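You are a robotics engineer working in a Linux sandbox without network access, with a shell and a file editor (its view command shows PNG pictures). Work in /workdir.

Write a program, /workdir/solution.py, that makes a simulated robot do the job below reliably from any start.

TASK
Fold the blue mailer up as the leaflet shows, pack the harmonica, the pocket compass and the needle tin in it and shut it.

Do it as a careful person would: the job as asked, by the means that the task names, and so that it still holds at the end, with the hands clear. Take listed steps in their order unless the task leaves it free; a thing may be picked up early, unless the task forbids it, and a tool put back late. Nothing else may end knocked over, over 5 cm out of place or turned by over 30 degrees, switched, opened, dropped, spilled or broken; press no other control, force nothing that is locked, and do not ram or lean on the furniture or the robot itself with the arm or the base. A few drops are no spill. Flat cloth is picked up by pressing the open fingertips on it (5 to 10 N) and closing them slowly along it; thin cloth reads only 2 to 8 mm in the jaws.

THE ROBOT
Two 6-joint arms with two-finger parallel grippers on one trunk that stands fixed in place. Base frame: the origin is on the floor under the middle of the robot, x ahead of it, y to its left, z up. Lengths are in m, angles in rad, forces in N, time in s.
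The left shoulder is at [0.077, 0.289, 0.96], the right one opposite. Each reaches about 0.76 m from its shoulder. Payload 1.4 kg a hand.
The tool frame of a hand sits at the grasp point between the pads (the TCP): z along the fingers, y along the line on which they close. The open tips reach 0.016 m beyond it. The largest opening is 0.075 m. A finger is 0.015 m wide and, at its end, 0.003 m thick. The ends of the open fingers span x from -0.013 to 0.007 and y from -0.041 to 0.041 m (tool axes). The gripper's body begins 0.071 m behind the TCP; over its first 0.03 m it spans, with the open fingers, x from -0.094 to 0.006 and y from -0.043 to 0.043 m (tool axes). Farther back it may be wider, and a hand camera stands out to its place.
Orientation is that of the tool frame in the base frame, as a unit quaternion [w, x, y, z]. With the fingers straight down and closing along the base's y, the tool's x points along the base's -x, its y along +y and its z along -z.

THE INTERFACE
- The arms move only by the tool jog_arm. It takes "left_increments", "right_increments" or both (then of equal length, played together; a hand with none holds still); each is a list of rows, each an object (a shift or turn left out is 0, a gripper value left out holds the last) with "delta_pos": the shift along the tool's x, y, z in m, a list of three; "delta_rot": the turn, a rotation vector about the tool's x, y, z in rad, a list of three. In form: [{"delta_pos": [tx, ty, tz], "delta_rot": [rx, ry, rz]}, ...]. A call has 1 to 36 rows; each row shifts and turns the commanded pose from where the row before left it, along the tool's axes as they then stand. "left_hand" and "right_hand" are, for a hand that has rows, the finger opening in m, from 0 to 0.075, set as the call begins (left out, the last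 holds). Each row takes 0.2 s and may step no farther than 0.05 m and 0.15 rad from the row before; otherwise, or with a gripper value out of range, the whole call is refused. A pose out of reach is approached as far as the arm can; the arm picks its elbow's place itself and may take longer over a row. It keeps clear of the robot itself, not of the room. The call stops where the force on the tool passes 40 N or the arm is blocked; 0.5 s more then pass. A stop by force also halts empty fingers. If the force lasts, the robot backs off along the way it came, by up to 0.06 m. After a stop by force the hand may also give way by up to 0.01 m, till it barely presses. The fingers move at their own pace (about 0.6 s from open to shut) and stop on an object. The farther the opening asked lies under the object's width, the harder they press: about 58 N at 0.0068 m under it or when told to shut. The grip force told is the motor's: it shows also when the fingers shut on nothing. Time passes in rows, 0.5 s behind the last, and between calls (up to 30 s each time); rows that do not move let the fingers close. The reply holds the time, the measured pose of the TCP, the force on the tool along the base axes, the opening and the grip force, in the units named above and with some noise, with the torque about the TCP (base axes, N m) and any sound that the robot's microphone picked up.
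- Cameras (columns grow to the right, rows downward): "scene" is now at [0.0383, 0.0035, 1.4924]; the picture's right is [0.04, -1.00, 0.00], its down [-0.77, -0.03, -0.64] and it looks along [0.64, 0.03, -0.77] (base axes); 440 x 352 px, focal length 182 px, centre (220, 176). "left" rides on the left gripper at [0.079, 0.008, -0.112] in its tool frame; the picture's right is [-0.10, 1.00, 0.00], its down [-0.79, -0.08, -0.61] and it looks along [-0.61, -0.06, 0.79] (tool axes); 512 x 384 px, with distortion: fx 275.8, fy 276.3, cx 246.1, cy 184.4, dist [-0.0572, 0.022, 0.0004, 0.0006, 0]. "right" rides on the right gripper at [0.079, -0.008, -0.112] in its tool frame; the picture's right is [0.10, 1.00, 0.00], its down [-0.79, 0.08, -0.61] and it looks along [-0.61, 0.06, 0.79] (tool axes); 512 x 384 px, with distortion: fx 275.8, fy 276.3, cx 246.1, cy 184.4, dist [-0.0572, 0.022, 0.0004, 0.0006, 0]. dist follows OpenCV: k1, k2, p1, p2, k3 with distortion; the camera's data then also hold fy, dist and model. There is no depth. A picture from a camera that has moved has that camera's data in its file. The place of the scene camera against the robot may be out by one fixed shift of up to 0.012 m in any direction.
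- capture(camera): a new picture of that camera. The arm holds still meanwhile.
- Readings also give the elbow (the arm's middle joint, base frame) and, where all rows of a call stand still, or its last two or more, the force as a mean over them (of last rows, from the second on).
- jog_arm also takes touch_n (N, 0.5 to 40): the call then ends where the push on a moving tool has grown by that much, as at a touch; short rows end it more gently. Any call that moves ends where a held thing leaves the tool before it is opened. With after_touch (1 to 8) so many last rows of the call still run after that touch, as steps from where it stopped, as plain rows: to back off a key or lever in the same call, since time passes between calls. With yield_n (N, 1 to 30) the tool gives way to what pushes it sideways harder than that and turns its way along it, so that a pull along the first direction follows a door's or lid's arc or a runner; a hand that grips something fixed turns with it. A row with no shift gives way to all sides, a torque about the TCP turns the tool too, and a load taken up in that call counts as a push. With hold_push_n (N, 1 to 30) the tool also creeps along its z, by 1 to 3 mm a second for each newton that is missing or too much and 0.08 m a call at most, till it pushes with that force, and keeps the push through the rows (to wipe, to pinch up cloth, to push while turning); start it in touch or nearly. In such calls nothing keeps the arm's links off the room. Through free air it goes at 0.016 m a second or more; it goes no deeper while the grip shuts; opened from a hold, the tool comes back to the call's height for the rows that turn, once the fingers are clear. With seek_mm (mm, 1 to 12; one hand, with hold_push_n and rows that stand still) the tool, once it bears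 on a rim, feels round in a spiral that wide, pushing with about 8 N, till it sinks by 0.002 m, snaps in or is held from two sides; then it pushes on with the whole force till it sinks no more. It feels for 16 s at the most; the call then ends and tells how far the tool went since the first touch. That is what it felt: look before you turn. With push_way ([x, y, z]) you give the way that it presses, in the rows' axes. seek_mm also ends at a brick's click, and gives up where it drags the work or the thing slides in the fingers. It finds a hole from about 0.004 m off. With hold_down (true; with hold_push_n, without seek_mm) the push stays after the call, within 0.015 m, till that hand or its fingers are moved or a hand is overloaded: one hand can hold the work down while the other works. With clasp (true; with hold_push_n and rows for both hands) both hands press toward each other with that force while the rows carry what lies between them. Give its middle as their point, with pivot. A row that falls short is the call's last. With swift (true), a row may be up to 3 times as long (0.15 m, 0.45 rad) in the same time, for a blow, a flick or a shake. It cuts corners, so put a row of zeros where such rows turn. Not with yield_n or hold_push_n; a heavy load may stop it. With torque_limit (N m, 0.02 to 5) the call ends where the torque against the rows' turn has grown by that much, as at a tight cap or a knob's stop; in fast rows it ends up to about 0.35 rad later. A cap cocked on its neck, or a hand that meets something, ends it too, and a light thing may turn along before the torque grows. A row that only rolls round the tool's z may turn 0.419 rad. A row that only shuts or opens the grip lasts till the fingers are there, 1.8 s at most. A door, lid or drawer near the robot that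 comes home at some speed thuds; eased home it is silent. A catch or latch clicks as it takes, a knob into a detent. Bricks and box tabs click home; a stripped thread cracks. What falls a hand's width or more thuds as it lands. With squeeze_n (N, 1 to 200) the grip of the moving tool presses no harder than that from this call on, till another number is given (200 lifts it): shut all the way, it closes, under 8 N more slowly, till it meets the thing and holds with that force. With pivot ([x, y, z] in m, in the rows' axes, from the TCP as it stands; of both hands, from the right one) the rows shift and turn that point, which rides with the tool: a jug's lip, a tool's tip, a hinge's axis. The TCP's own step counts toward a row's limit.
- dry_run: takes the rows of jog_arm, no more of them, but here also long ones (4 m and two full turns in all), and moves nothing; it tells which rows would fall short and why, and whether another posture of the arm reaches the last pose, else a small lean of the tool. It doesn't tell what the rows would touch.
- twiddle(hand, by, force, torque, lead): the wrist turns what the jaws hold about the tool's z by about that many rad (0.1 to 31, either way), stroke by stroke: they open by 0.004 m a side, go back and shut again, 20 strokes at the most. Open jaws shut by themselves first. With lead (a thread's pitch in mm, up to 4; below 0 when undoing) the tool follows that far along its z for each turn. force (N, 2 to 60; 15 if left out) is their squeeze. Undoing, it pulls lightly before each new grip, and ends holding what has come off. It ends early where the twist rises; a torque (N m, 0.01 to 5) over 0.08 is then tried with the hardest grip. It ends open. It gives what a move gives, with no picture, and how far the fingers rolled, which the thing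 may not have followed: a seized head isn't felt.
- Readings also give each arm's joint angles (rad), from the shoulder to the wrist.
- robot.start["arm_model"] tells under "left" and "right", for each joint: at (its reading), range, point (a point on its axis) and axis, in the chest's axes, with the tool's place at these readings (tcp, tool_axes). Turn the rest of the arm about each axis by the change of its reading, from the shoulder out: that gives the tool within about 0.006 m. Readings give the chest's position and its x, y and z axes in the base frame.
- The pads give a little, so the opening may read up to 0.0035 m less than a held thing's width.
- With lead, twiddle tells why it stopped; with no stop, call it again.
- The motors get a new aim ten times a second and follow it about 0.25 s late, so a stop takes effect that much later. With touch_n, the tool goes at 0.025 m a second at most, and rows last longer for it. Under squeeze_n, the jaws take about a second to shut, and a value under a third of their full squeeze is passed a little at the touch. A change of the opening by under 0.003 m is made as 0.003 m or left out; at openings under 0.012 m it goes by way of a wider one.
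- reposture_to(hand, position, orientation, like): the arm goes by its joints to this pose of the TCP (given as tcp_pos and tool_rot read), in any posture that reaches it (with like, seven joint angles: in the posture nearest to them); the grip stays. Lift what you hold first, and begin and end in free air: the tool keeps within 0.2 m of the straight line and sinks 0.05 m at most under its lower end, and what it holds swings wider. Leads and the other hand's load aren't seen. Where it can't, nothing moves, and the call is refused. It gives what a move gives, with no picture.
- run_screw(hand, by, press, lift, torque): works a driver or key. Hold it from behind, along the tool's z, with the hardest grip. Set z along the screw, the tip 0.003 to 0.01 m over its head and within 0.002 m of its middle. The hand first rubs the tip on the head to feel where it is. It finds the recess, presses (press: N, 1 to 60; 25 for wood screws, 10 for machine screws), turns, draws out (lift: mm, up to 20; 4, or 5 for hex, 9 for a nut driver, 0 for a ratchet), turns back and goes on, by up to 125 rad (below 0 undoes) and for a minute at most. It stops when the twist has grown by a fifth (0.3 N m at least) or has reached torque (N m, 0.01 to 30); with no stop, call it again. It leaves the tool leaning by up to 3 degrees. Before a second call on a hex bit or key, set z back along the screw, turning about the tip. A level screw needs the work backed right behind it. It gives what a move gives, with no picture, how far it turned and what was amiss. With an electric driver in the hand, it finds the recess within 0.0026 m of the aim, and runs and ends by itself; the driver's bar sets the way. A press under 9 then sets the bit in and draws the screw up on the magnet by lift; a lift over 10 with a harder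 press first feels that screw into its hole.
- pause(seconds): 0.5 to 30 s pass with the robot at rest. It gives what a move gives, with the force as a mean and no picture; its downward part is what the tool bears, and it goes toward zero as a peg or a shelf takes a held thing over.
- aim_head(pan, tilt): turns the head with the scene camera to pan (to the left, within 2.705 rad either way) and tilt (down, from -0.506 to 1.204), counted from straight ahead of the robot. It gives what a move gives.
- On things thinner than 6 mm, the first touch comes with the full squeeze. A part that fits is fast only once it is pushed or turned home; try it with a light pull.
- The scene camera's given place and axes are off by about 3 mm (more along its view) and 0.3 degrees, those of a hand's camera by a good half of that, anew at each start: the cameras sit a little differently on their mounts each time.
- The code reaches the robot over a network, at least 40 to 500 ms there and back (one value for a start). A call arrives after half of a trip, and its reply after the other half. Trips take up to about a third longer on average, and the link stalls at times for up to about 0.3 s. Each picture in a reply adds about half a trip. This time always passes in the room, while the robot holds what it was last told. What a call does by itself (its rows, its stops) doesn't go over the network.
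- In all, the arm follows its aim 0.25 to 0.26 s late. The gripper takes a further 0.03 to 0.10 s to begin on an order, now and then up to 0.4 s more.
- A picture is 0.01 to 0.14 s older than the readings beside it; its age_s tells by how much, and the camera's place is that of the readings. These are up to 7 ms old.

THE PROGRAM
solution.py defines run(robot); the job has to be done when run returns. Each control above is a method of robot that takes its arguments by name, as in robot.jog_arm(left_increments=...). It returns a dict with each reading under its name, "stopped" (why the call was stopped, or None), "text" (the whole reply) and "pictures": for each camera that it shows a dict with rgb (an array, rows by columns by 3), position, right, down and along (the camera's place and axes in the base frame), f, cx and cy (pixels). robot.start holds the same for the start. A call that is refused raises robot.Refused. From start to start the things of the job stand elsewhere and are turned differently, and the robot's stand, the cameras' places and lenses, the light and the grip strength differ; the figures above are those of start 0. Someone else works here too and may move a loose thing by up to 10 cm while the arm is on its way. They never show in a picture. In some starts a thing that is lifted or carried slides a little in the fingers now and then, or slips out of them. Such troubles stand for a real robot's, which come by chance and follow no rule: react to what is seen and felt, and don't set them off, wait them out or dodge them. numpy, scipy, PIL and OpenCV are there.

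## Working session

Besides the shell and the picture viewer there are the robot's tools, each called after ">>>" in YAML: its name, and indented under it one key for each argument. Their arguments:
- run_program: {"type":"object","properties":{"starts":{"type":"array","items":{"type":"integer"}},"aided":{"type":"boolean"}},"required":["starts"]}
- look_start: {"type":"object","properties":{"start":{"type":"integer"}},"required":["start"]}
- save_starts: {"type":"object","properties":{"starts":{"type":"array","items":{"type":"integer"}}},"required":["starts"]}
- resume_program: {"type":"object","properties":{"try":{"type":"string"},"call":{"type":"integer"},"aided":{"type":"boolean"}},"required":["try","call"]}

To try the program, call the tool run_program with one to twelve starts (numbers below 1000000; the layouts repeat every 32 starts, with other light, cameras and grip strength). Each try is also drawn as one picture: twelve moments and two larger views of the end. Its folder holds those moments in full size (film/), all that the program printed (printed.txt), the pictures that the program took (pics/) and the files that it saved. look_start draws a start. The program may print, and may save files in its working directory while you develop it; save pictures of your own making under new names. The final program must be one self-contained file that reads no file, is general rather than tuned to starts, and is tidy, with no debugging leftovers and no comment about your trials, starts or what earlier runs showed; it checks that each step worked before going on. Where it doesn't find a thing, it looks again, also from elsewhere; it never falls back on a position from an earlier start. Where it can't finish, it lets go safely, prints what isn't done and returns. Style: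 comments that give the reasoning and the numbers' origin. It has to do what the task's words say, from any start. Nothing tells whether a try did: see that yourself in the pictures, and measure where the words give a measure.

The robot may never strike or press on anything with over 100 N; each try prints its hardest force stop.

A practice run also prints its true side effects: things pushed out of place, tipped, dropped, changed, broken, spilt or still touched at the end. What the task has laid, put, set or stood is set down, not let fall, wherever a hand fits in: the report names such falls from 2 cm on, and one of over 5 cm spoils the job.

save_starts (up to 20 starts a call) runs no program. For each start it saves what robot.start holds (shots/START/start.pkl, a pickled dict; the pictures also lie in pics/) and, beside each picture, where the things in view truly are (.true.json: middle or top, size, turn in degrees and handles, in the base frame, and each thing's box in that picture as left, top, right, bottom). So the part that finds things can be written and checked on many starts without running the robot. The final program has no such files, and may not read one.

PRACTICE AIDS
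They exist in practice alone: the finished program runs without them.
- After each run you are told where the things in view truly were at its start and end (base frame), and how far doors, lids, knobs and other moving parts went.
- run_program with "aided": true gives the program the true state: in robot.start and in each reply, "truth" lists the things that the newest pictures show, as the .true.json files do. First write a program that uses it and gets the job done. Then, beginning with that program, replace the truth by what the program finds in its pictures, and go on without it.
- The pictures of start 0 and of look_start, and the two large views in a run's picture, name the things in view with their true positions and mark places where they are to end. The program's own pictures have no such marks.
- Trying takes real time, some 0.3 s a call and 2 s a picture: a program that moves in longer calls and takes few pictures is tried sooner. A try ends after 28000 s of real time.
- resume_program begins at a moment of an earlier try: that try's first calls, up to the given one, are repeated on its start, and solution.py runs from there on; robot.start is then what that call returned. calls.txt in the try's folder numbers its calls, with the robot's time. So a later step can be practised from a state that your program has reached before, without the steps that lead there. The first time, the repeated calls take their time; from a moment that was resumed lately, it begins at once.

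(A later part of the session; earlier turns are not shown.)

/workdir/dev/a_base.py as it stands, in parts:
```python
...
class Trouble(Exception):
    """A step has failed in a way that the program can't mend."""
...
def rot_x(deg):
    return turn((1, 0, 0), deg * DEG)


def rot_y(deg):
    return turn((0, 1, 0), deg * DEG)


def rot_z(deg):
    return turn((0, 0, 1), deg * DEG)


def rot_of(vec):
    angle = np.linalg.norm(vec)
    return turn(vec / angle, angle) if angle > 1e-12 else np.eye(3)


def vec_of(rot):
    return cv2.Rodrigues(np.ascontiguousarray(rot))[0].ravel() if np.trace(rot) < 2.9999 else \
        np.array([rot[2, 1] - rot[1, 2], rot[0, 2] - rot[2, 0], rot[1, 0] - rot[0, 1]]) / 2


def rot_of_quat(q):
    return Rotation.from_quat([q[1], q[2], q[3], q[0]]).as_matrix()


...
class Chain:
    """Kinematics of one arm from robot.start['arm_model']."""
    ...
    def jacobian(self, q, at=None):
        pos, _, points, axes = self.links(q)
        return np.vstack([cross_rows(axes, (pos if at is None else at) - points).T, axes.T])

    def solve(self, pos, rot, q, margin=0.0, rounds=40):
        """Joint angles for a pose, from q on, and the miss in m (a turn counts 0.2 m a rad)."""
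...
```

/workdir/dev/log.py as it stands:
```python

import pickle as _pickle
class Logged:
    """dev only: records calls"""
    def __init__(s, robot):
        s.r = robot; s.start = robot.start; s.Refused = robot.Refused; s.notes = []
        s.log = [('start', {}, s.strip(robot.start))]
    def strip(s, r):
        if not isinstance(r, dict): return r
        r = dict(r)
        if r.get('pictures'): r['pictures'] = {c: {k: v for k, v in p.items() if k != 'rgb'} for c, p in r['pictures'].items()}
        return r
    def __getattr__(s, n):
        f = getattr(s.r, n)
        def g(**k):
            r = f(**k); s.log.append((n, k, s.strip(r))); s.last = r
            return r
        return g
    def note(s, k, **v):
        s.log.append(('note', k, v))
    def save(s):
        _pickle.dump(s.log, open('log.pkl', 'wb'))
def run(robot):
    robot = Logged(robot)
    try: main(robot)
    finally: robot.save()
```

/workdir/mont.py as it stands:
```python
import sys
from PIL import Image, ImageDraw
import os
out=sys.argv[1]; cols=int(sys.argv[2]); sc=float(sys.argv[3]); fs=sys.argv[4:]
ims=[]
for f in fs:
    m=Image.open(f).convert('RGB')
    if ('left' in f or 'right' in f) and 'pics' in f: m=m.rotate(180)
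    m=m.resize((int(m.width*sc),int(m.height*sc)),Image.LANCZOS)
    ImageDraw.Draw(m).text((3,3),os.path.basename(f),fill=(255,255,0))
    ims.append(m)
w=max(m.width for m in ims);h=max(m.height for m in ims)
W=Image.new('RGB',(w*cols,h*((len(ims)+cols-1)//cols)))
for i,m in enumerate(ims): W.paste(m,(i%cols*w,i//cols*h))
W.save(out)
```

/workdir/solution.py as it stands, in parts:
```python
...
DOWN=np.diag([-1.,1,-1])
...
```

```bash
cd /workdir; cat > dev/b_arm.py <<'E'


class Arm:
    """One arm: what it reads, what it was told, and how both differ from where it truly is."""
    STIFFNESS = np.array([80.0, 80.0, 80.0, 10.0, 10.0, 10.0])      # N m / rad
    FRICTION = np.array([0.25, 1.25, 0.7, 0.6, 0.6, 0.55]) * DEG

    def __init__(self, start, hand):
        self.hand = hand
        self.side = 1 if hand == 'left' else -1
        self.chain = Chain(start, hand)
        self.offset = np.zeros(6)
        self.read(start)
        self.band = np.array([-self.FRICTION, self.FRICTION])
        self.opening = self.gap
        self.anchor()

    def read(self, reply):
        q = np.array(reply[self.hand + '_joint angles'])[Chain.MOVING]
        self.read_pos = np.array(reply[self.hand + '_tcp_pos'])
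        self.read_rot = rot_of_quat(reply[self.hand + '_tool_rot'])
        self.q = self.chain.solve(self.read_pos, self.read_rot, q, rounds=3)[0] if q[3] > -9 else q
        self.gap = reply[self.hand + '_finger_gap']
        self.force = np.array(reply[self.hand + '_ft_force'])
        self.grip = reply[self.hand + '_gripper_force']

    def anchor(self):
        self.told = self.read_pos.copy(), self.read_rot.copy()
        self.q_told = self.q.copy()
        self.q_aim = self.q.copy()
        self.lead = np.zeros(6)
        self.push = np.zeros(3)
        self.aim = self.pose()

    def pose(self):
        return self.chain.pose(self.q + self.offset)

    def row_to(self, q):
        pos, rot = self.chain.pose(q)
        old_pos, old_rot = self.told
        shift, spin = old_rot.T @ (pos - old_pos), vec_of(old_rot.T @ rot)
        part = min(1.0, 0.049 / max(np.linalg.norm(shift), 1e-9), 0.148 / max(np.linalg.norm(spin), 1e-9))
        shift, spin = shift * part, spin * part
        self.told = old_pos + old_rot @ shift, old_rot @ rot_of(spin)
        self.q_told = self.q_told + part * (q - self.q_told)
        return {'delta_pos': shift.tolist(), 'delta_rot': spin.tolist()}

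    def wanted(self):
        torque = self.chain.jacobian(self.q_aim)[:3].T @ self.push
        return np.clip(self.q_aim + self.lead + torque / self.STIFFNESS, self.chain.low + 0.01, self.chain.high - 0.01)

    def step(self, pos, rot, push):
        q, miss = self.chain.solve(pos, rot, self.q_aim + self.offset, margin=0.0)
        if miss > 2 * MM:
            raise Trouble('the %s hand cannot reach %s (%.0f mm)' % (self.hand, np.round(pos, 3), miss / MM))
        q = q - self.offset
        self.lead = np.clip(self.lead + 6 * (q - self.q_aim), *self.band)
        self.q_aim, self.aim, self.push = q, (pos, rot), push
        return self.row_to(self.wanted())


class Way:
    """A hand's path: poses to pass, each with the force that the hand is to exert there."""

    def __init__(self, arm, speed=0.03):
        self.arm, self.speed = arm, speed
        self.steps = []
        self.pos, self.rot = arm.aim
        self.push = arm.push

    def to(self, pos=None, rot=None, push=None, speed=None, rows=1):
        pos = self.pos if pos is None else np.asarray(pos, float)
        rot = self.rot if rot is None else rot
        push = self.push if push is None else np.asarray(push, float)
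        speed = speed or self.speed
        spin = vec_of(self.rot.T @ rot)
        n = int(np.ceil(max(rows, np.linalg.norm(pos - self.pos) / speed, np.linalg.norm(spin) / min(0.12, 10 * speed))))
        for s in np.arange(1, n + 1) / n:
            self.steps.append((self.pos + s * (pos - self.pos), self.rot @ rot_of(s * spin), self.push + s * (push - self.push)))
        self.pos, self.rot, self.push = pos, rot, push
        return self

    def by(self, shift, **more):
        return self.to(self.pos + shift, **more)


class Body:
    def __init__(self, robot):
        self.robot = robot
        self.arms = {hand: Arm(robot.start, hand) for hand in HANDS}
        self.left, self.right = self.arms['left'], self.arms['right']
        self.heard = ''

    def send(self, rows, openings=None, **options):
        args = {arm.hand + '_increments': r for arm, r in rows.items()}
        for arm, opening in (openings or {}).items():
            args[arm.hand + '_hand'] = arm.opening = float(opening)
        reply = self.reply = self.robot.jog_arm(**args, **options)
        for arm in self.arms.values():
            arm.read(reply)
        for line in reply['text'].split('\n'):
            if not line.startswith(('t:', 'left_', 'right_', 'chest', 'head', 'left joints', 'right joints')):
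                print('   >>', reply['t'], line)
        if reply['stopped']:
            for arm in rows:
                arm.anchor()
        return reply['stopped']

    def follow(self, *ways, openings=None, **options):
        count = max(len(way.steps) for way in ways)
        for first in range(0, count, 36):
            rows = {way.arm: [way.arm.step(*way.steps[min(i, len(way.steps) - 1)]) for i in range(first, min(first + 36, count))]
                    for way in ways}
            stopped = self.send(rows, openings, **options)
            openings = None
            if stopped:
                return stopped

    def rest(self, arm, rows=1, opening=None, **options):
        return self.send({arm: [arm.row_to(arm.wanted()) for _ in range(rows)]}, None if opening is None else {arm: opening}, **options)

    def settle(self, *arms, within=1.0 * MM, rounds=4):
        """In free air: nudge each joint across its friction until the hand is where it was aimed."""
        self.send({arm: [arm.row_to(arm.wanted())] for arm in arms})
        for _ in range(rounds):
            rows = {}
            for arm in arms:
                pos, rot = arm.pose()
                if np.linalg.norm(pos - arm.aim[0]) < within and np.linalg.norm(vec_of(rot.T @ arm.aim[1])) < 1.2 * DEG:
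                    continue
                miss = arm.q_aim - arm.q
                lag = arm.wanted() - arm.q
                lever = np.linalg.norm(arm.chain.jacobian(arm.q)[:3], axis=0) + 0.03
                for j in np.nonzero(np.abs(miss) * lever > 0.4 * within)[0]:
                    way = int(miss[j] > 0)
                    if (lag[j] - arm.band[way, j]) * miss[j] > 0:
                        arm.band[way, j] = lag[j]
                    arm.lead[j] = arm.band[way, j]
                rows[arm] = [arm.row_to(arm.wanted()) for _ in range(2)]
            if not rows:
                break
            self.send(rows)
            for arm in rows:
                arm.learn()
E
python3 - <<'E'
import re
p='/workdir/dev/b_arm.py';s=open(p).read()
s=s.replace('''    def pose(self):
        return self.chain.pose(self.q + self.offset)
''','''    def pose(self):
        return self.chain.pose(self.q + self.offset)

    def learn(self, before):
        """A joint that has just slid in free air rests at the edge of its friction: note how far that lags."""
        moved, lag = self.q - before, self.wanted() - self.q
        for j in np.nonzero(np.abs(moved) > 0.12 * DEG)[0]:
            way = int(moved[j] > 0)
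            self.band[way, j] = lag[j]
        middle, half = self.band.mean(0), np.clip((self.band[1] - self.band[0]) / 2, 0.5 * self.FRICTION, 2 * self.FRICTION)
        self.band = np.array([middle - half, middle + half])
''')
s=s.replace('''            self.send(rows)
            for arm in rows:
                arm.learn()''','''            before = {arm: arm.q for arm in rows}
            self.send(rows)
            for arm in rows:
                arm.learn(before[arm])''')
open(p,'w').write(s)
E
cat > dev/x_util.py <<'E'

np.set_printoptions(precision=2,suppress=True,linewidth=200)
def show(arm,tag=''):
    p,R=arm.pose()
    print(tag,arm.hand[0],'miss',(p-arm.aim[0])*1000,'rot',vec_of(R@arm.aim[1].T)/DEG,'lag',(arm.wanted()-arm.q)/DEG,'F',arm.force,'gap',arm.gap)
def angles(r,tag=''):
    T={t['name']:t for t in r['truth']}
    m=T.get('blue mailer',{})
    print(tag,r.get('t'),m.get('centre'),m.get('yaw'),m.get('tilt'),' '.join('%s=%g'%(''.join(w[0] for w in k.split()[2:]),t['now']) for k,t in T.items() if 'now' in t))
E
cat > dev/e2.py <<'E'
def main(robot):
    B=Body(robot);L,R=B.left,B.right
    L.offset=np.array([-1.2,0.3,0.3,0.5,-1.63,0.36])*DEG;R.offset=np.array([-1.12,1.8,-2.0,3.3,0.15,1.8])*DEG
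    L.anchor();R.anchor()
    rng=np.random.default_rng(0)
    for i in range(6):
        B.follow(Way(L).to([0.38,0.12,0.86]+rng.uniform(-.05,.05,3),rot_x(rng.uniform(-20,20))@rot_y(rng.uniform(-20,10))@rot_z(rng.uniform(-40,40))@DOWN));show(L,'move')
        for k in range(3):
            B.settle(L,rounds=1,within=0.7*MM);show(L,'  settle')
    print(L.band/DEG)
    B.follow(Way(L).to([0.36,0.06,0.95],rot_x(-60)@rot_z(-90)@DOWN),Way(R).to([0.36,-0.08,0.9],DOWN))
    B.settle(L,R);show(L);show(R)
    robot.capture(camera='left')
    B.rest(R,4,opening=0);robot.capture(camera='left');robot.capture(camera='right')
    B.follow(Way(L).to([0.36,0.09,0.95]))
    B.follow(Way(R).to(None,rot_z(-80)@DOWN));B.settle(L,R)
    robot.capture(camera='left')
    B.rest(R,4,opening=0.075);robot.capture(camera='left')
    B.follow(Way(L).to([0.36,0.2,0.95]).to(None,DOWN),Way(R).to([0.36,-0.08,0.85],DOWN))
    # stiffness: press on bare table
    B.follow(Way(R).to([0.34,-0.28,0.85],DOWN).to([0.34,-0.28,0.765]),openings={R:0});B.settle(R);show(R)
    for z in[0.757,0.754]:
        B.follow(Way(R).to([0.34,-0.28,z],rows=2));show(R,z)
    for f in[3,6,10,15,10,5]:
        B.follow(Way(R).to(push=[0,0,-f],rows=2));B.rest(R,3);show(R,f);print(R.pose()[0]*1000,B.reply['right_wrist_torque'])
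    B.follow(Way(R).to(push=[0,0,0]).by([0,0,0.1]))
E
cat > mk.sh <<'E'
#!/bin/bash
cd /workdir; cat dev/[a-d]_*.py dev/x_util.py dev/$1.py dev/log.py > solution.py; python3 -m py_compile solution.py
E
chmod +x mk.sh; ./mk.sh e2
```

```text
(no output)
```

>>> run_program:
  starts: [0]
  aided: true

```text
start 0: the program ran to its end; ended at 94 s after 82 calls; force stops 0; side effects: none; picture: runs/007_start0/film.png
truly, at the start (base frame, m): blue mailer middle [0.397, 0.024, 0.741], turned -75.0 degrees; harmonica middle [0.457, -0.278, 0.748], turned -58.0 degrees; blue mailer inside top [0.401, 0.025, 0.743], turned -75.0 degrees; pocket compass middle [0.553, -0.219, 0.748], turned 12.0 degrees; needle tin middle [0.441, 0.24, 0.748], turned -14.0 degrees; blue mailer left front ear middle [0.29, 0.106, 0.741], turned to -0.0 degrees (shut 90.0, open 0.0); blue mailer left outer wall middle [0.365, 0.14, 0.741], turned to -0.0 degrees (shut 90.0, open 0.0); blue mailer left wall top middle [0.356, 0.173, 0.741], turned to -0.0 degrees (shut 90.0, open 0.0); blue mailer front wall middle [0.317, 0.002, 0.741], turned to 0.0 degrees (shut 90.0, open 0.0); blue mailer left inner wall middle [0.347, 0.206, 0.741], turned to -0.0 degrees (shut 90.0, open 0.0); blue mailer left back ear middle [0.447, 0.149, 0.741], turned to 0.0 degrees (shut 90.0, open 0.0); blue mailer back wall middle [0.477, 0.046, 0.741], turned to -0.0 degrees (shut 90.0, open 0.0); blue mailer right front ear middle [0.346, -0.101, 0.741], turned to -0.0 degrees (shut 90.0, open 0.0); blue mailer right outer wall middle [0.428, -0.092, 0.741], turned to -0.0 degrees (shut 90.0, open 0.0); copper shield can middle [0.405, -0.57, 0.773], turned -90.0 degrees; blue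 mailer left lid wing middle [0.529, 0.164, 0.741], turned to 0.0 degrees (shut 90.0, open 0.0)
truly, at the end (base frame, m): blue mailer middle [0.397, 0.024, 0.741], turned -75.0 degrees; harmonica middle [0.457, -0.278, 0.748], turned -58.0 degrees; blue mailer inside top [0.401, 0.025, 0.743], turned -75.0 degrees; pocket compass middle [0.553, -0.219, 0.748], turned 12.0 degrees; needle tin middle [0.441, 0.24, 0.748], turned -14.0 degrees; blue mailer right inner wall middle [0.447, -0.158, 0.741], turned to -0.0 degrees (shut 90.0, open 0.0); blue mailer right front ear middle [0.346, -0.101, 0.741], turned to -0.0 degrees (shut 90.0, open 0.0); blue mailer right wall top middle [0.438, -0.126, 0.741], turned to -0.0 degrees (shut 90.0, open 0.0); blue mailer left inner wall middle [0.347, 0.206, 0.741], turned to -0.0 degrees (shut 90.0, open 0.0); blue mailer left wall top middle [0.356, 0.173, 0.741], turned to -0.0 degrees (shut 90.0, open 0.0); blue mailer left outer wall middle [0.365, 0.14, 0.741], turned to -0.0 degrees (shut 90.0, open 0.0); blue mailer right outer wall middle [0.428, -0.092, 0.741], turned to -0.0 degrees (shut 90.0, open 0.0); blue mailer left back ear middle [0.447, 0.149, 0.741], turned to 0.0 degrees (shut 90.0, open 0.0); blue mailer left front ear middle [0.29, 0.106, 0.741], turned to -0.0 degrees (shut 90.0, open 0.0); blue mailer left lid wing middle [0.529, 0.164, 0.741], turned to 0.0 degrees (shut 90.0, open 0.0); blue mailer back wall middle [0.477, 0.046, 0.741], turned to -0.0 degrees (shut 90.0, open 0.0)
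truly, parts that move: blue mailer left front ear turns from 90 (shut) to 0 (open) degrees: -0 at the start, -0 to -0 on the way, -0 at the end; blue mailer left outer wall turns from 90 (shut) to 0 (open) degrees: -0 at the start, -0 to -0 on the way, -0 at the end; blue mailer left wall top turns from 90 (shut) to 0 (open) degrees: -0 at the start, -0 to -0 on the way, -0 at the end; blue mailer front wall turns from 90 (shut) to 0 (open) degrees: 0 at the start, 0 to 0 on the way, 0 at the end; blue mailer left inner wall turns from 90 (shut) to 0 (open) degrees: -0 at the start, -0 to -0 on the way, -0 at the end; blue mailer left back ear turns from 90 (shut) to 0 (open) degrees: 0 at the start, 0 to 0 on the way, 0 at the end; blue mailer back wall turns from 90 (shut) to 0 (open) degrees: -0 at the start, -0 to -0 on the way, -0 at the end; blue mailer right front ear turns from 90 (shut) to 0 (open) degrees: -0 at the start, -0 to -0 on the way, -0 at the end
3  0.48  0.36  0.61  0.36] F [-0.1  0.   0.4] gap 0.075
  settle l miss [0.24 0.46 0.22] rot [-0.05  0.01  0.14] lag [-0.29  1.13  0.45  0.38  0.61  0.36] F [0.3 1.2 0.4] gap 0.075
  settle l miss [0.24 0.46 0.22] rot [-0.05  0.01  0.14] lag [-0.29  1.13  0.45  0.38  0.61  0.36] F [-0.4  0.4  0.2] gap 0.075
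move l miss [-3.21  0.24  0.84] rot [0.4  0.51 1.09] lag [-0.39  0.39  0.66 -1.76 -0.66 -2.01] F [ 0.5 -1.2  0.3] gap 0.075
  settle l miss [-0.01 -0.48 -1.25] rot [-0.01 -0.03 -0.25] lag [-0.44 -1.27  0.69 -0.62  0.54 -0.62] F [ 1.7 -0.4 -0.7] gap 0.075
  settle l miss [-0.42  0.01 -1.43] rot [-0.    0.08 -0.24] lag [-0.48 -1.31 -1.08  0.62 -0.59 -0.59] F [ 0.3 -0.1 -1.8] gap 0.075
  settle l miss [-0.43  0.5  -0.94] rot [ 0.11  0.06 -0.12] lag [-0.5  -1.26 -1.33  0.85 -0.69 -0.68] F [ 0.3 -1.  -0.6] gap 0.075
[[-0.49 -1.22 -1.14 -0.62 -0.59 -0.62]
 [ 0.35  1.11  0.69  0.85  0.54  0.39]]
 l miss [-1.14 -0.18 -1.79] rot [-0.08  0.06 -0.16] lag [ 0.24  0.99 -1.45  1.04  1.04  0.46] F [-1.5  1.3 -0.8] gap 0.075
 r miss [0.14 0.08 0.31] rot [ 0.05  0.02 -0.06] lag [-0.15 -1.56  1.   -0.86 -0.55  0.52] F [1.8 0.8 0. ] gap 0.075
 r miss [-1.12 -0.02 -0.66] rot [0.02 0.22 0.17] lag [ 0.1  -1.37  0.9  -0.73 -0.45 -0.39] F [ 0.9 -0.1 -0.6] gap 0.0
0.757 r miss [-2.46  0.88  0.43] rot [0.01 0.45 0.29] lag [-0.11  0.99  0.84 -1.13 -0.45 -0.3 ] F [-0.1 -0.3  1.2] gap 0.0
0.754 r miss [-1.11  0.85 -0.4 ] rot [0.02 0.34 0.29] lag [-0.09  0.74  1.04 -0.97 -0.45 -0.29] F [ 0.2 -0.1  1. ] gap 0.0
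3 r miss [-0.83  0.46 -0.93] rot [0.02 0.22 0.17] lag [-0.01  1.27  1.26 -1.27 -0.43 -0.32] F [1.5 0.7 7.1] gap 0.0
[ 339.17 -279.54  753.07] [-0.02, 0.0, -0.01]
6 r miss [-0.93  0.26 -1.24] rot [0.02 0.22 0.17] lag [ 0.03  1.81  1.5  -1.72 -0.4  -0.29] F [ 0.9 -0.1  8.8] gap 0.0
[ 339.07 -279.74  752.76] [-0.05, 0.03, -0.05]
10 r miss [-1.14  0.26 -2.05] rot [0.02 0.22 0.17] lag [ 0.03  2.46  1.81 -2.24 -0.36 -0.29] F [ 0.9 -0.4 13.4] gap 0.0
[ 338.86 -279.74  751.95] [-0.03, 0.0, -0.02]
15 r miss [-1.34  0.66 -2.67] rot [0.02 0.22 0.29] lag [-0.06  3.33  2.22 -2.99 -0.31 -0.27] F [ 1.9 -0.7 17.5] gap 0.0
[ 338.66 -279.34  751.33] [-0.02, 0.05, -0.03]
10 r miss [-1.23  0.56 -2.16] rot [0.02 0.22 0.17] lag [-0.03  2.45  1.78 -2.21 -0.36 -0.35] F [ 0.6 -0.4 13.4] gap 0.0
[ 338.77 -279.44  751.84] [-0.03, 0.04, -0.02]
5 r miss [-1.02  0.86 -1.34] rot [0.13 0.22 0.28] lag [-0.03  1.61  1.38 -1.51 -0.29 -0.24] F [0.8 0.6 9. ] gap 0.0
[ 338.98 -279.14  752.66] [-0.05, 0.02, -0.05]
```

```bash
cd /workdir; d=$(ls -d runs/* | tail -1); head -c 5000 $d/printed.txt;  python3 mont.py v/a.png 3 1.25 $(ls $d/pics/*png | sed -n 4,35p)
```

```text
move l miss [-6.5   5.86 -4.97] rot [ 1.32  1.26 -0.43] lag [-0.09  0.91  0.15 -1.53 -1.45  1.2 ] F [ 0.7 -0.2  0. ] gap 0.075
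  settle l miss [-3.31  0.3  -1.92] rot [ 0.3   0.41 -0.12] lag [ 0.08 -1.24 -1.22  0.64 -0.93  0.5 ] F [ 0.   0.5 -1.2] gap 0.075
  settle l miss [0.52 0.16 0.66] rot [-0.19  0.1   0.35] lag [-0.11 -1.2  -1.17  0.59 -0.73  0.32] F [ 0.8  1.4 -1.2] gap 0.075
  settle l miss [-0.48 -0.64  0.05] rot [-0.03 -0.    0.21] lag [ 0.02 -1.11  0.45 -0.37  0.62  0.23] F [ 2.1 -0.6 -0.5] gap 0.075
move l miss [ 0.11 -2.02 -4.18] rot [-0.53  0.22  1.48] lag [ 0.31 -1.86  0.94  0.34  1.46 -1.65] F [ 2.4 -0.5 -0.2] gap 0.075
  settle l miss [-0.96  2.18  0.54] rot [0.13 0.02 0.28] lag [ 0.48 -1.44  0.43  0.32  0.83 -0.66] F [ 3.2 -1.4 -0.6] gap 0.075
  settle l miss [ 0.59 -0.07  1.19] rot [ 0.08 -0.42  0.09] lag [ 0.35  1.48 -1.23  0.75  0.66 -0.76] F [-1.7  0.8  0.2] gap 0.075
  settle l miss [ 0.57  0.42 -0.48] rot [-0.02 -0.03  0.17] lag [-0.07  1.42 -1.22  0.83 -0.72 -0.6 ] F [-2.   1.4 -0.3] gap 0.075
move l miss [-2.97  3.69 -0.85] rot [ 0.69  0.07 -2.16] lag [-0.2  -1.46  0.36 -1.13 -1.34  1.7 ] F [ 2.2 -1.4  0.2] gap 0.075
  settle l miss [ 1.23 -0.6   0.63] rot [-0.06 -0.39 -0.  ] lag [-0.18 -1.35 -1.14 -0.15  0.55  0.71] F [ 2.  -1.5 -0.2] gap 0.075
  settle l miss [-0.56 -0.63  0.17] rot [-0.09  0.04 -0.27] lag [-0.28  1.4   0.48  0.71 -0.63 -0.75] F [-0.7 -0.1  0.5] gap 0.075
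  settle l miss [-0.67  0.06 -0.92] rot [ 0.13  0.27 -0.3 ] lag [-0.32  1.17 -0.87  0.45 -0.73 -0.68] F [-2.9  0.2 -0.4] gap 0.075
move l miss [-10.99   3.66   0.07] rot [ 1.06  2.83 -0.33] lag [-0.36 -1.77  0.68 -3.15  0.62  0.95] F [ 0.6 -1.3  0. ] gap 0.075
  settle l miss [ 1.3  -1.04 -0.28] rot [-0.11 -0.13  0.15] lag [-0.3   1.01  0.78 -0.79  0.58  0.51] F [ 0.  -0.3  1.3] gap 0.075
  settle l miss [ 0.61 -0.86  0.72] rot [-0.01  0.01  0.25] lag [-0.4  -1.45  0.92  0.32  0.53  0.39] F [ 0.6 -1.2 -1.4] gap 0.075
  settle l miss [-2.42  0.58  0.06] rot [ 0.09  0.21 -0.02] lag [-0.45 -1.17  0.44 -0.84  0.54 -0.79] F [-0.3  0.2 -0.9] gap 0.075
move l miss [  6.45 -10.79   0.1 ] rot [-3.   -1.73 -0.57] lag [ 0.13  1.52 -0.8   2.97  2.08  1.02] F [-1.2  1.8 -0.3] gap 0.075
  settle l miss [0.24 0.46 0.32] rot [-0.05  0.01  0.14] lag [-0.29  1.13  0.48  0.36  0.61  0.36] F [-0.1  0.   0.4] gap 0.075
  settle l miss [0.24 0.46 0.22] rot [-0.05  0.01  0.14] lag [-0.29  1.13  0.45  0.38  0.61  0.36] F [0.3 1.2 0.4] gap 0.075
  settle l miss [0.24 0.46 0.22] rot [-0.05  0.01  0.14] lag [-0.29  1.13  0.45  0.38  0.61  0.36] F [-0.4  0.4  0.2] gap 0.075
move l miss [-3.21  0.24  0.84] rot [0.4  0.51 1.09] lag [-0.39  0.39  0.66 -1.76 -0.66 -2.01] F [ 0.5 -1.2  0.3] gap 0.075
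  settle l miss [-0.01 -0.48 -1.25] rot [-0.01 -0.03 -0.25] lag [-0.44 -1.27  0.69 -0.62  0.54 -0.62] F [ 1.7 -0.4 -0.7] gap 0.075
  settle l miss [-0.42  0.01 -1.43] rot [-0.    0.08 -0.24] lag [-0.48 -1.31 -1.08  0.62 -0.59 -0.59] F [ 0.3 -0.1 -1.8] gap 0.075
  settle l miss [-0.43  0.5  -0.94] rot [ 0.11  0.06 -0.12] lag [-0.5  -1.26 -1.33  0.85 -0.69 -0.68] F [ 0.3 -1.  -0.6] gap 0.075
[[-0.49 -1.22 -1.14 -0.62 -0.59 -0.62]
 [ 0.35  1.11  0.69  0.85  0.54  0.39]]
 l miss [-1.14 -0.18 -1.79] rot [-0.08  0.06 -0.16] lag [ 0.24  0.99 -1.45  1.04  1.04  0.46] F [-1.5  1.3 -0.8] gap 0.075
 r miss [0.14 0.08 0.31] rot [ 0.05  0.02 -0.06] lag [-0.15 -1.56  1.   -0.86 -0.55  0.52] F [1.8 0.8 0. ] gap 0.075
 r miss [-1.12 -0.02 -0.66] rot [0.02 0.22 0.17] lag [ 0.1  -1.37  0.9  -0.73 -0.45 -0.39] F [ 0.9 -0.1 -0.6] gap 0.0
0.757 r miss [-2.46  0.88  0.43] rot [0.01 0.45 0.29] lag [-0.11  0.99  0.84 -1.13 -0.45 -0.3 ] F [-0.1 -0.3  1.2] gap 0.0
0.754 r miss [-1.11  0.85 -0.4 ] rot [0.02 0.34 0.29] lag [-0.09  0.74  1.04 -0.97 -0.45 -0.29] F [ 0.2 -0.1  1. ] gap 0.0
3 r miss [-0.83  0.46 -0.93] rot [0.02 0.22 0.17] lag [-0.01  1.27  1.26 -1.27 -0.43 -0.32] F [1.5 0.7 7.1] gap 0.0
[ 339.17 -279.54  753.07] [-0.02, 0.0, -0.01]
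6 r miss [-0.93  0.26 -1.24] rot [0.02 0.22 0.17] lag [ 0.03  1.81  1.5  -1.72 -0.4  -0.29] F [ 0.9 -0.1  8.8] gap 0.0
[ 339.07 -279.74  752.76] [-0.05, 0.03, -0.05]
10 r miss [-1.14  0.26 -2.05] rot [0.02 0.22 0.17] lag [ 0.03  2.46  1.81 -2.24 -0.36 -0.29] F [ 0.9 -0.4 13.4] gap 0.0
[ 338.86 -279.74  751.95] [-0.03, 0.0, -0.02]
15 r miss [-1.34  0.66 -2.67] rot [0.02 0.22 0.29] lag [-0.06  3.33  2.22 -2.99 -0.31 -0.27] F [ 1.9 -0.7 17.5] gap 0.0
[ 338.66 -279.34  751.33] [-0.02, 0.05, -0.03]
10 r miss [-1.23  0.56 -2.16] rot [0.02 0.22 0.17] lag [-0.03  2.45  1.78 -2.21 -0.36 -0.35] F [ 0.6 -0.4 13.4] gap 0.0
[ 338.77 -279.44  751.84] [-0.03, 0.04, -0.02]
5 r miss [-1.02  0.86 -1.34] rot [0.13 0.22 0.28] lag [-0.03  1.61  1.38 -1.51 -0.29 -0.24] F [0.8 0.6 9. ] gap 0.0
[ 338.98 -279.14  752.66] [-0.05, 0.02, -0.05]
```

View /workdir/v/a.png

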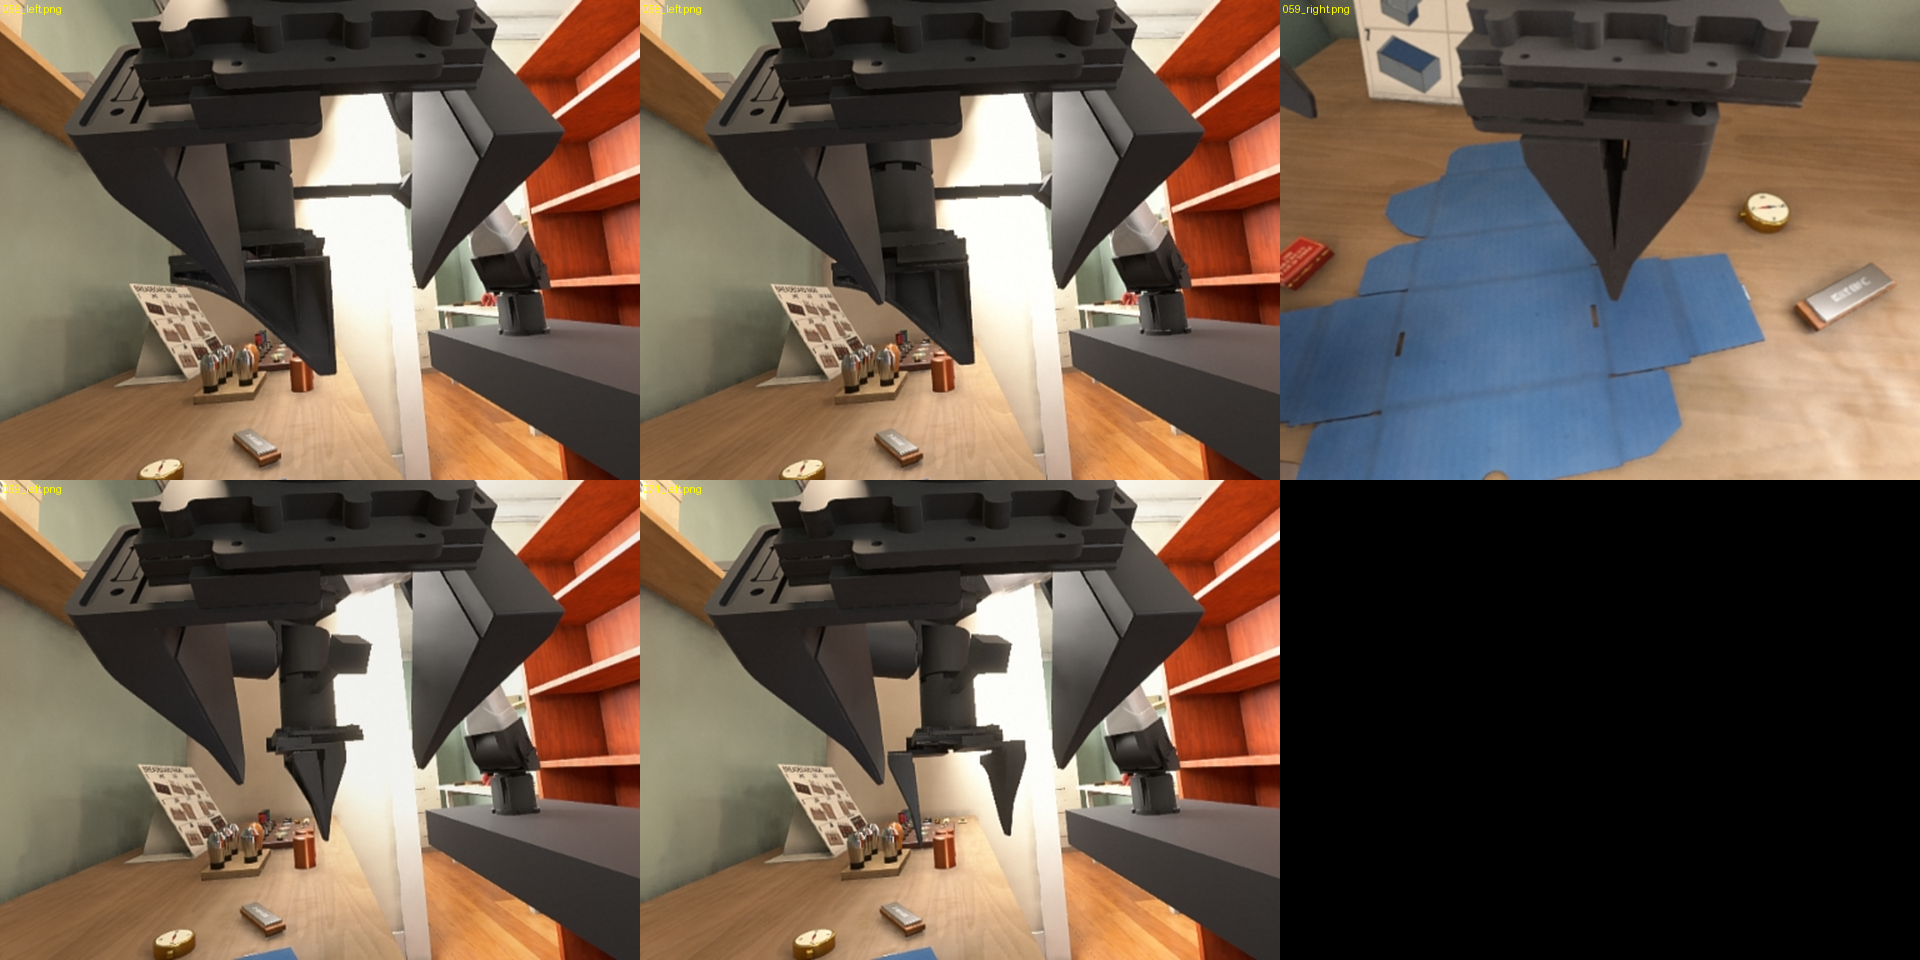

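```bash
cd /workdir; python3 - <<'E'
from PIL import Image
import numpy as np
def c(f,box,s=5):
    m=Image.open(f).rotate(180).crop(box); m=Image.fromarray((255*(np.array(m)/255)**0.55).astype('uint8')); return m.resize((m.width*s,m.height*s),Image.BICUBIC)
d='runs/007_start0/pics/'
ims=[c(d+'056_left.png',(125,90,345,310),4),c(d+'069_left.png',(190,90,340,310),4),c(d+'071_left.png',(185,90,335,310),4)]
W=Image.new('RGB',(2080,880));x=0
for i,m in enumerate(ims): W.paste(m,(x,0));x+=m.width
W.save('v/a.png')
E
```

```text
(no output)
```

View /workdir/v/a.png

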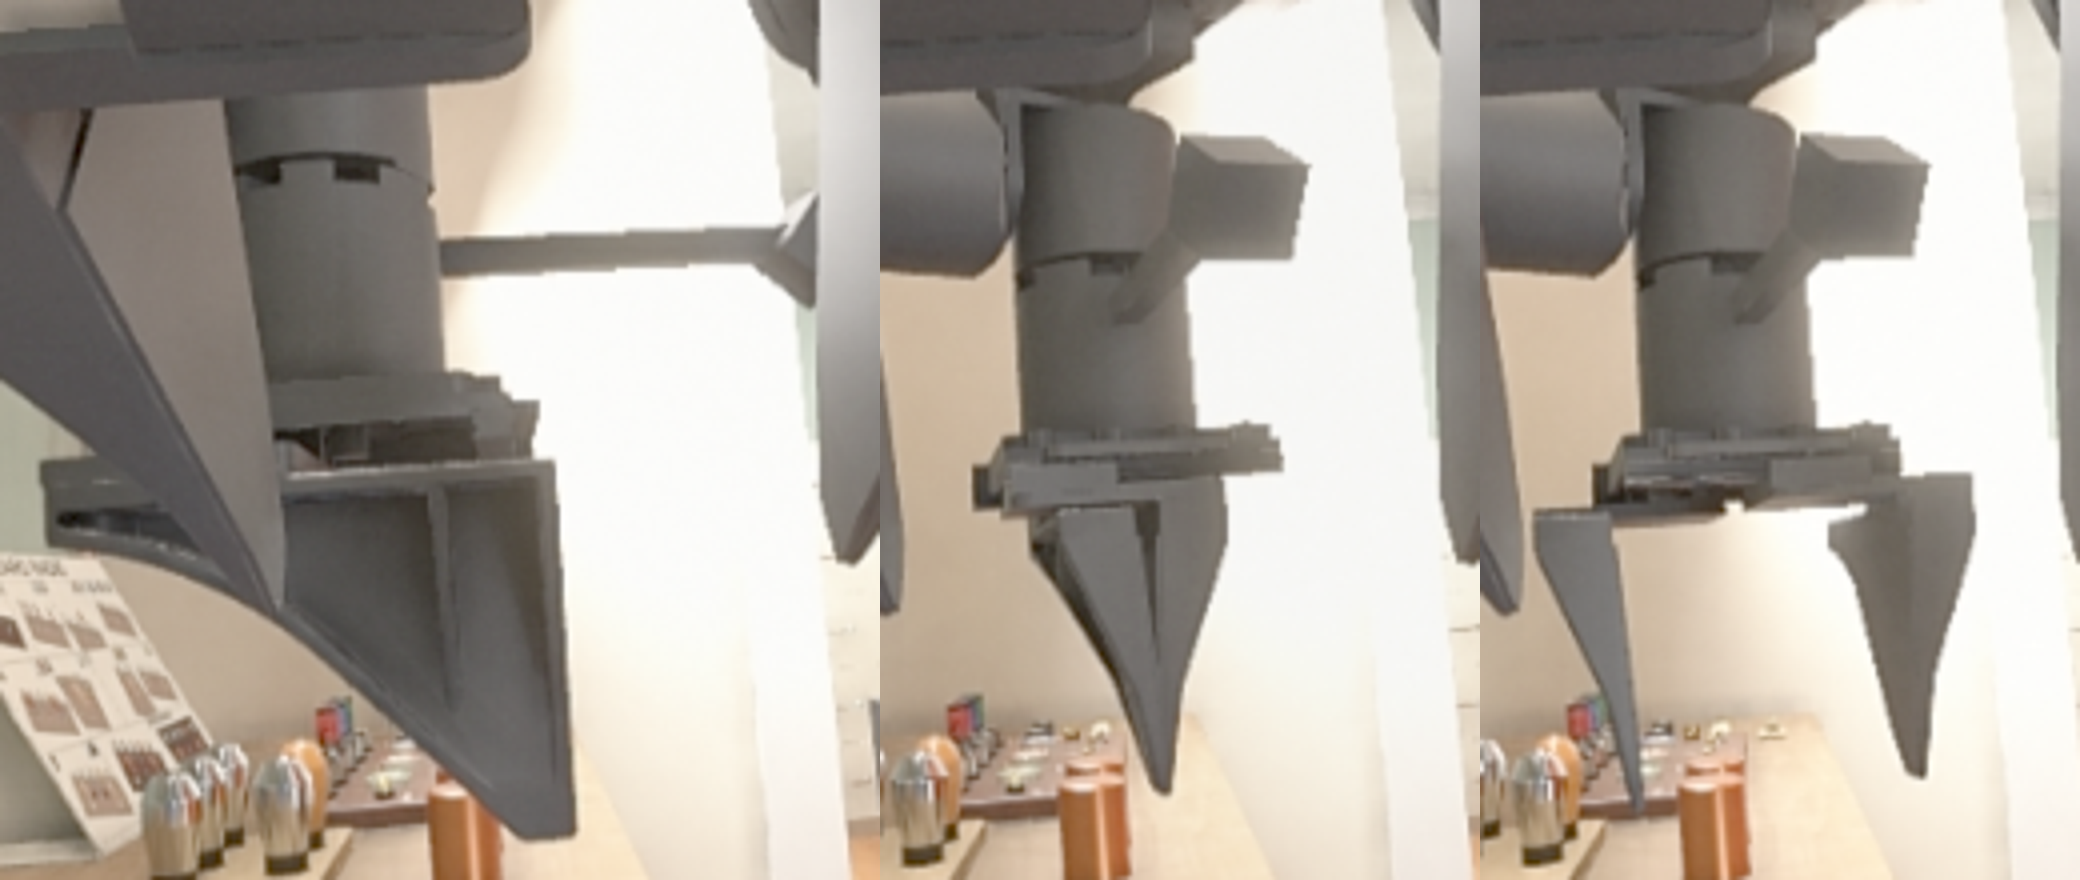

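```bash
cd /workdir; cat >> dev/x_util.py <<'E'
def cal0(B):
    L,R=B.left,B.right
    L.offset=np.array([-1.2,0.3,0.3,0.5,-1.63,0.36])*DEG;R.offset=np.array([-1.12,1.8,-2.0,3.3,0.15,1.8])*DEG
    L.anchor();R.anchor()
class Fr:
    def __init__(s,x,y,yaw): s.o=np.array([x,y,0.74]);s.R=rot_z(yaw)
    def p(s,u,v,w): return s.o+s.R@np.array([u,v,w])*MM
    def inv(s,p): return s.R.T@(p-s.o)/MM
E
cat > dev/e3.py <<'E'
def main(robot):
    B=Body(robot);L,R=B.left,B.right;cal0(B)
    F=Fr(0.397,0.024,15)
    def tcp(pt,rot,tool): return pt-rot@np.array(tool)*MM
    # right holds
    rr=F.R@rot_x(25)@DOWN
    B.follow(Way(R).to(tcp(F.p(0,-50,100),rr,[0,0,14]),rr).to(tcp(F.p(0,-50,15),rr,[0,0,14])),openings={R:0})
    B.settle(R)
    B.follow(Way(R).to(tcp(F.p(0,-50,3),rr,[0,0,14]),speed=.005).to(push=[0,0,-12],rows=3));show(R,'hold')
    # left scoops, tool leaning away (top toward +v); lower finger is +y
    for tilt in[40]:
        rl=F.R@rot_x(-tilt)@DOWN;tip=[0,39,14]
        B.follow(Way(L).to(tcp(F.p(-25,235,80),rl,tip),rl).to(tcp(F.p(-25,235,12),rl,tip)))
        B.settle(L);robot.capture(camera='left')
        def st(tag):
            p,r=L.pose();print(tag,'tip',F.inv(p+r@np.array(tip)*MM),'F',L.force);angles(B.reply)
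        B.follow(Way(L).to(tcp(F.p(-25,235,1),rl,tip),push=[0,0,-2],speed=.004));st('down')
        B.follow(Way(L).to(tcp(F.p(-25,219,1),rl,tip),speed=.003));st('in')
        B.follow(Way(L).to(push=F.R@[0,-4,-1],rows=3));st('push');robot.capture(camera='left')
        for a in[2,4,6,10,15,20]:
            B.follow(Way(L).to(tcp(F.p(-25,88+131*np.cos(a*DEG),1+131*np.sin(a*DEG)),rl,tip),push=F.R@rot_x(a)@[0,-4,0.5],speed=.003));st(a)
        robot.capture(camera='left')
        for a in[30,40,50,60]:
            B.follow(Way(L).to(tcp(F.p(-25,88+120*np.cos(a*DEG),1+120*np.sin(a*DEG)),rl,tip),push=[0,0,0],speed=.006));st(a)
        robot.capture(camera='left')
        B.follow(Way(L).by(F.R@[0,0.06,0],speed=0.01));st('off')
        for k in range(3):
            r=robot.pause(seconds=5);angles(r)
        robot.capture(camera='left')
E
./mk.sh e3
cat > last.sh <<'E'
#!/bin/bash
# usage: last.sh [first] [last] [cols] [scale]
cd /workdir; d=$(ls -d runs/* | sort -V | tail -1); echo $d; python3 mont.py v/a.png ${3:-4} ${4:-0.9} $(ls $d/pics/*png | sed -n ${1:-4},${2:-40}p)
E
chmod +x last.sh
```

```text
(no output)
```

>>> run_program:
  starts: [0]
  aided: true

```text
start 0: the program ran to its end; ended at 56 s after 35 calls; force stops 0; side effects: order box is still touched; picture: runs/008_start0/film.png
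truly, at the start (base frame, m): blue mailer middle [0.397, 0.024, 0.741], turned -75.0 degrees; harmonica middle [0.457, -0.278, 0.748], turned -58.0 degrees; blue mailer inside top [0.401, 0.025, 0.743], turned -75.0 degrees; pocket compass middle [0.553, -0.219, 0.748], turned 12.0 degrees; needle tin middle [0.441, 0.24, 0.748], turned -14.0 degrees; blue mailer left front ear middle [0.29, 0.106, 0.741], turned to -0.0 degrees (shut 90.0, open 0.0); blue mailer left outer wall middle [0.365, 0.14, 0.741], turned to -0.0 degrees (shut 90.0, open 0.0); blue mailer left wall top middle [0.356, 0.173, 0.741], turned to -0.0 degrees (shut 90.0, open 0.0); blue mailer front wall middle [0.317, 0.002, 0.741], turned to 0.0 degrees (shut 90.0, open 0.0); blue mailer left inner wall middle [0.347, 0.206, 0.741], turned to -0.0 degrees (shut 90.0, open 0.0); blue mailer left back ear middle [0.447, 0.149, 0.741], turned to 0.0 degrees (shut 90.0, open 0.0); blue mailer back wall middle [0.477, 0.046, 0.741], turned to -0.0 degrees (shut 90.0, open 0.0); blue mailer right front ear middle [0.346, -0.101, 0.741], turned to -0.0 degrees (shut 90.0, open 0.0); blue mailer right outer wall middle [0.428, -0.092, 0.741], turned to -0.0 degrees (shut 90.0, open 0.0); copper shield can middle [0.405, -0.57, 0.773], turned -90.0 degrees; blue mailer left lid wing middle [0.529, 0.164, 0.741], turned to 0.0 degrees (shut 90.0, open 0.0)
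truly, at the end (base frame, m): blue mailer middle [0.397, 0.024, 0.741], turned -75.0 degrees; harmonica middle [0.457, -0.278, 0.748], turned -58.0 degrees; blue mailer inside top [0.401, 0.025, 0.743], turned -75.0 degrees; pocket compass middle [0.553, -0.219, 0.748], turned 12.0 degrees; needle tin middle [0.441, 0.24, 0.748], turned -14.0 degrees; blue mailer right outer wall middle [0.428, -0.092, 0.741], turned to 0.0 degrees (shut 90.0, open 0.0); blue mailer right front ear middle [0.346, -0.101, 0.742], turned to 0.0 degrees (shut 90.0, open 0.0); blue mailer right back ear middle [0.504, -0.059, 0.742], turned to 0.0 degrees (shut 90.0, open 0.0); blue mailer front wall middle [0.317, 0.002, 0.742], turned to 0.1 degrees (shut 90.0, open 0.0); blue mailer back wall middle [0.477, 0.046, 0.741], turned to 0.0 degrees (shut 90.0, open 0.0); blue mailer right wall top middle [0.438, -0.126, 0.742], turned to -0.0 degrees (shut 90.0, open 0.0); blue mailer right inner wall middle [0.447, -0.158, 0.742], turned to -0.0 degrees (shut 90.0, open 0.0); blue mailer left inner wall middle [0.347, 0.206, 0.742], turned to 0.2 degrees (shut 90.0, open 0.0); blue mailer left wall top middle [0.356, 0.173, 0.742], turned to 0.2 degrees (shut 90.0, open 0.0); blue mailer left outer wall middle [0.365, 0.14, 0.741], turned to -0.0 degrees (shut 90.0, open 0.0); blue mailer right lid wing middle [0.582, -0.03, 0.742], turned to 0.0 degrees (shut 90.0, open 0.0)
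truly, parts that move: blue mailer left front ear turns from 90 (shut) to 0 (open) degrees: -0 at the start, -0 to -0 on the way, -0 at the end; blue mailer left outer wall turns from 90 (shut) to 0 (open) degrees: -0 at the start, -0 to 5.2 on the way, -0 at the end; blue mailer left wall top turns from 90 (shut) to 0 (open) degrees: -0 at the start, -0 to 3.7 on the way, 0.2 at the end; blue mailer front wall turns from 90 (shut) to 0 (open) degrees: 0 at the start, 0 to 0.1 on the way, 0.1 at the end; blue mailer left inner wall turns from 90 (shut) to 0 (open) degrees: -0 at the start, -0 to 3.4 on the way, 0.2 at the end; blue mailer left back ear turns from 90 (shut) to 0 (open) degrees: 0 at the start, 0 to 0 on the way, 0 at the end; blue mailer back wall turns from 90 (shut) to 0 (open) degrees: -0 at the start, -0 to -0 on the way, 0 at the end; blue mailer right front ear turns from 90 (shut) to 0 (open) degrees: -0 at the start, -0 to -0 on the way, 0 at the end
-0.5  1.6  4. ]
 20.3 [0.397, 0.024, 0.741] -75.0 0 liw=-0 row=0 lwt=-0 rfe=0 rbe=0 fw=0 bw=0 rwt=-0 low=0 lfe=0 riw=-0
in tip [-27.98 235.58  -1.07] F [-1.6  9.  12.1]
 22.1 [0.397, 0.024, 0.741] -75.0 0 liw=-0 row=0 lwt=-0 rfe=0 rbe=0 fw=0 bw=0 low=0 rwt=-0 lfe=0 riw=-0
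push tip [-25.48 220.6    0.43] F [-1.   3.   3.2]
 23.3 [0.397, 0.024, 0.741] -75.0 0 liw=-0 lwt=-0 row=0 low=0 rfe=0 rbe=0 fw=0.1 bw=0 rwt=-0 lfe=0 riw=-0
2 tip [-25.18 220.24   2.86] F [ 0.   2.1 -1.7]
 24.5 [0.397, 0.024, 0.741] -75.0 0 liw=-0 lwt=0 row=0 low=0.5 rfe=0 rbe=0 fw=0.1 bw=0 rwt=-0 lfe=-0 riw=-0
4 tip [-25.15 219.97   7.79] F [ 0.3  2.6 -1.1]
 25.5 [0.397, 0.024, 0.741] -75.0 0 liw=1 lwt=1.1 row=0 low=1.6 rfe=0 rbe=0 fw=0.1 bw=0 rwt=-0 lfe=-0 riw=-0
6 tip [-25.08 219.6   11.93] F [-2.2  1.7 -0.2]
 26.5 [0.397, 0.024, 0.741] -75.0 0 liw=1.8 lwt=2 row=0 low=2.6 rfe=0 rbe=0 fw=0.1 bw=0 rwt=-0 lfe=-0 riw=-0
10 tip [-25.06 217.99  21.51] F [-0.6  2.6 -0.7]
 28.0 [0.397, 0.024, 0.741] -75.0 0 liw=3.4 row=0 lwt=3.7 low=5.2 rfe=0 rbe=0 fw=0.1 bw=0 rwt=-0 lfe=-0 riw=-0
15 tip [-24.45 211.47  34.22] F [-0.4  0.4 -1.6]
 29.4 [0.397, 0.024, 0.741] -75.0 0 row=0 liw=0.3 lwt=0.2 rfe=0 rbe=0 fw=0.1 bw=0 rwt=-0 low=-0 lfe=-0 riw=-0
20 tip [-23.53 206.21  46.25] F [ 0.4  0.1 -0.5]
 30.8 [0.397, 0.024, 0.741] -75.0 0 row=0 liw=0.3 lwt=0.2 rfe=0 rbe=0 fw=0.1 bw=0 rwt=-0 low=-0 lfe=-0 riw=-0
30 tip [-26.82 192.2   60.3 ] F [ 1.1 -0.2 -1.1]
 32.6 [0.397, 0.024, 0.741] -75.0 0 row=0 rfe=0 rbe=0 fw=0.1 bw=0 liw=0.3 lwt=0.2 rwt=-0 low=-0 lfe=-0 riw=-0
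40 tip [-25.45 180.61  76.57] F [-0.6 -0.2 -0.7]
 34.0 [0.397, 0.024, 0.741] -75.0 0 row=0 rfe=0 rbe=0 fw=0.1 bw=0 rwt=-0 lwt=0.2 liw=0.3 low=-0 riw=-0 lfe=-0
50 tip [-24.75 166.73  91.39] F [-0.7 -0.1 -1.3]
 35.5 [0.397, 0.024, 0.741] -75.0 0 row=0 rfe=0 rbe=0 fw=0.1 bw=0 rwt=-0 lwt=0.2 low=-0 riw=-0 liw=0.3 lfe=-0
60 tip [-26.81 148.74 103.03] F [-0.9  0.4 -1.6]
 36.9 [0.397, 0.024, 0.741] -75.0 0 row=0 rfe=0 rbe=0 fw=0.1 bw=0 rwt=-0 riw=-0 low=-0 lwt=0.2 lfe=-0 liw=0.3
off tip [-21.85 206.62 106.14] F [ 0.3  0.7 -1.6]
 38.9 [0.397, 0.024, 0.741] -75.0 0 row=0 rfe=0 rbe=0 fw=0.1 bw=0 rwt=-0 riw=-0 liw=0.2 lwt=0.2 low=-0 rlw=0
 44.5 [0.397, 0.024, 0.741] -75.0 0 row=0 rfe=0 rbe=0 fw=0.1 bw=0 rwt=-0 riw=-0 liw=0.2 lwt=0.2 low=-0 rlw=0
 50.1 [0.397, 0.024, 0.741] -75.0 0 row=0 rfe=0 rbe=0 fw=0.1 bw=0 rwt=-0 riw=-0 liw=0.2 lwt=0.2 low=-0 rlw=0
 55.7 [0.397, 0.024, 0.741] -75.0 0 row=0 rfe=0 rbe=0 fw=0.1 bw=0 rwt=-0 riw=-0 liw=0.2 lwt=0.2 low=-0 rlw=0
```

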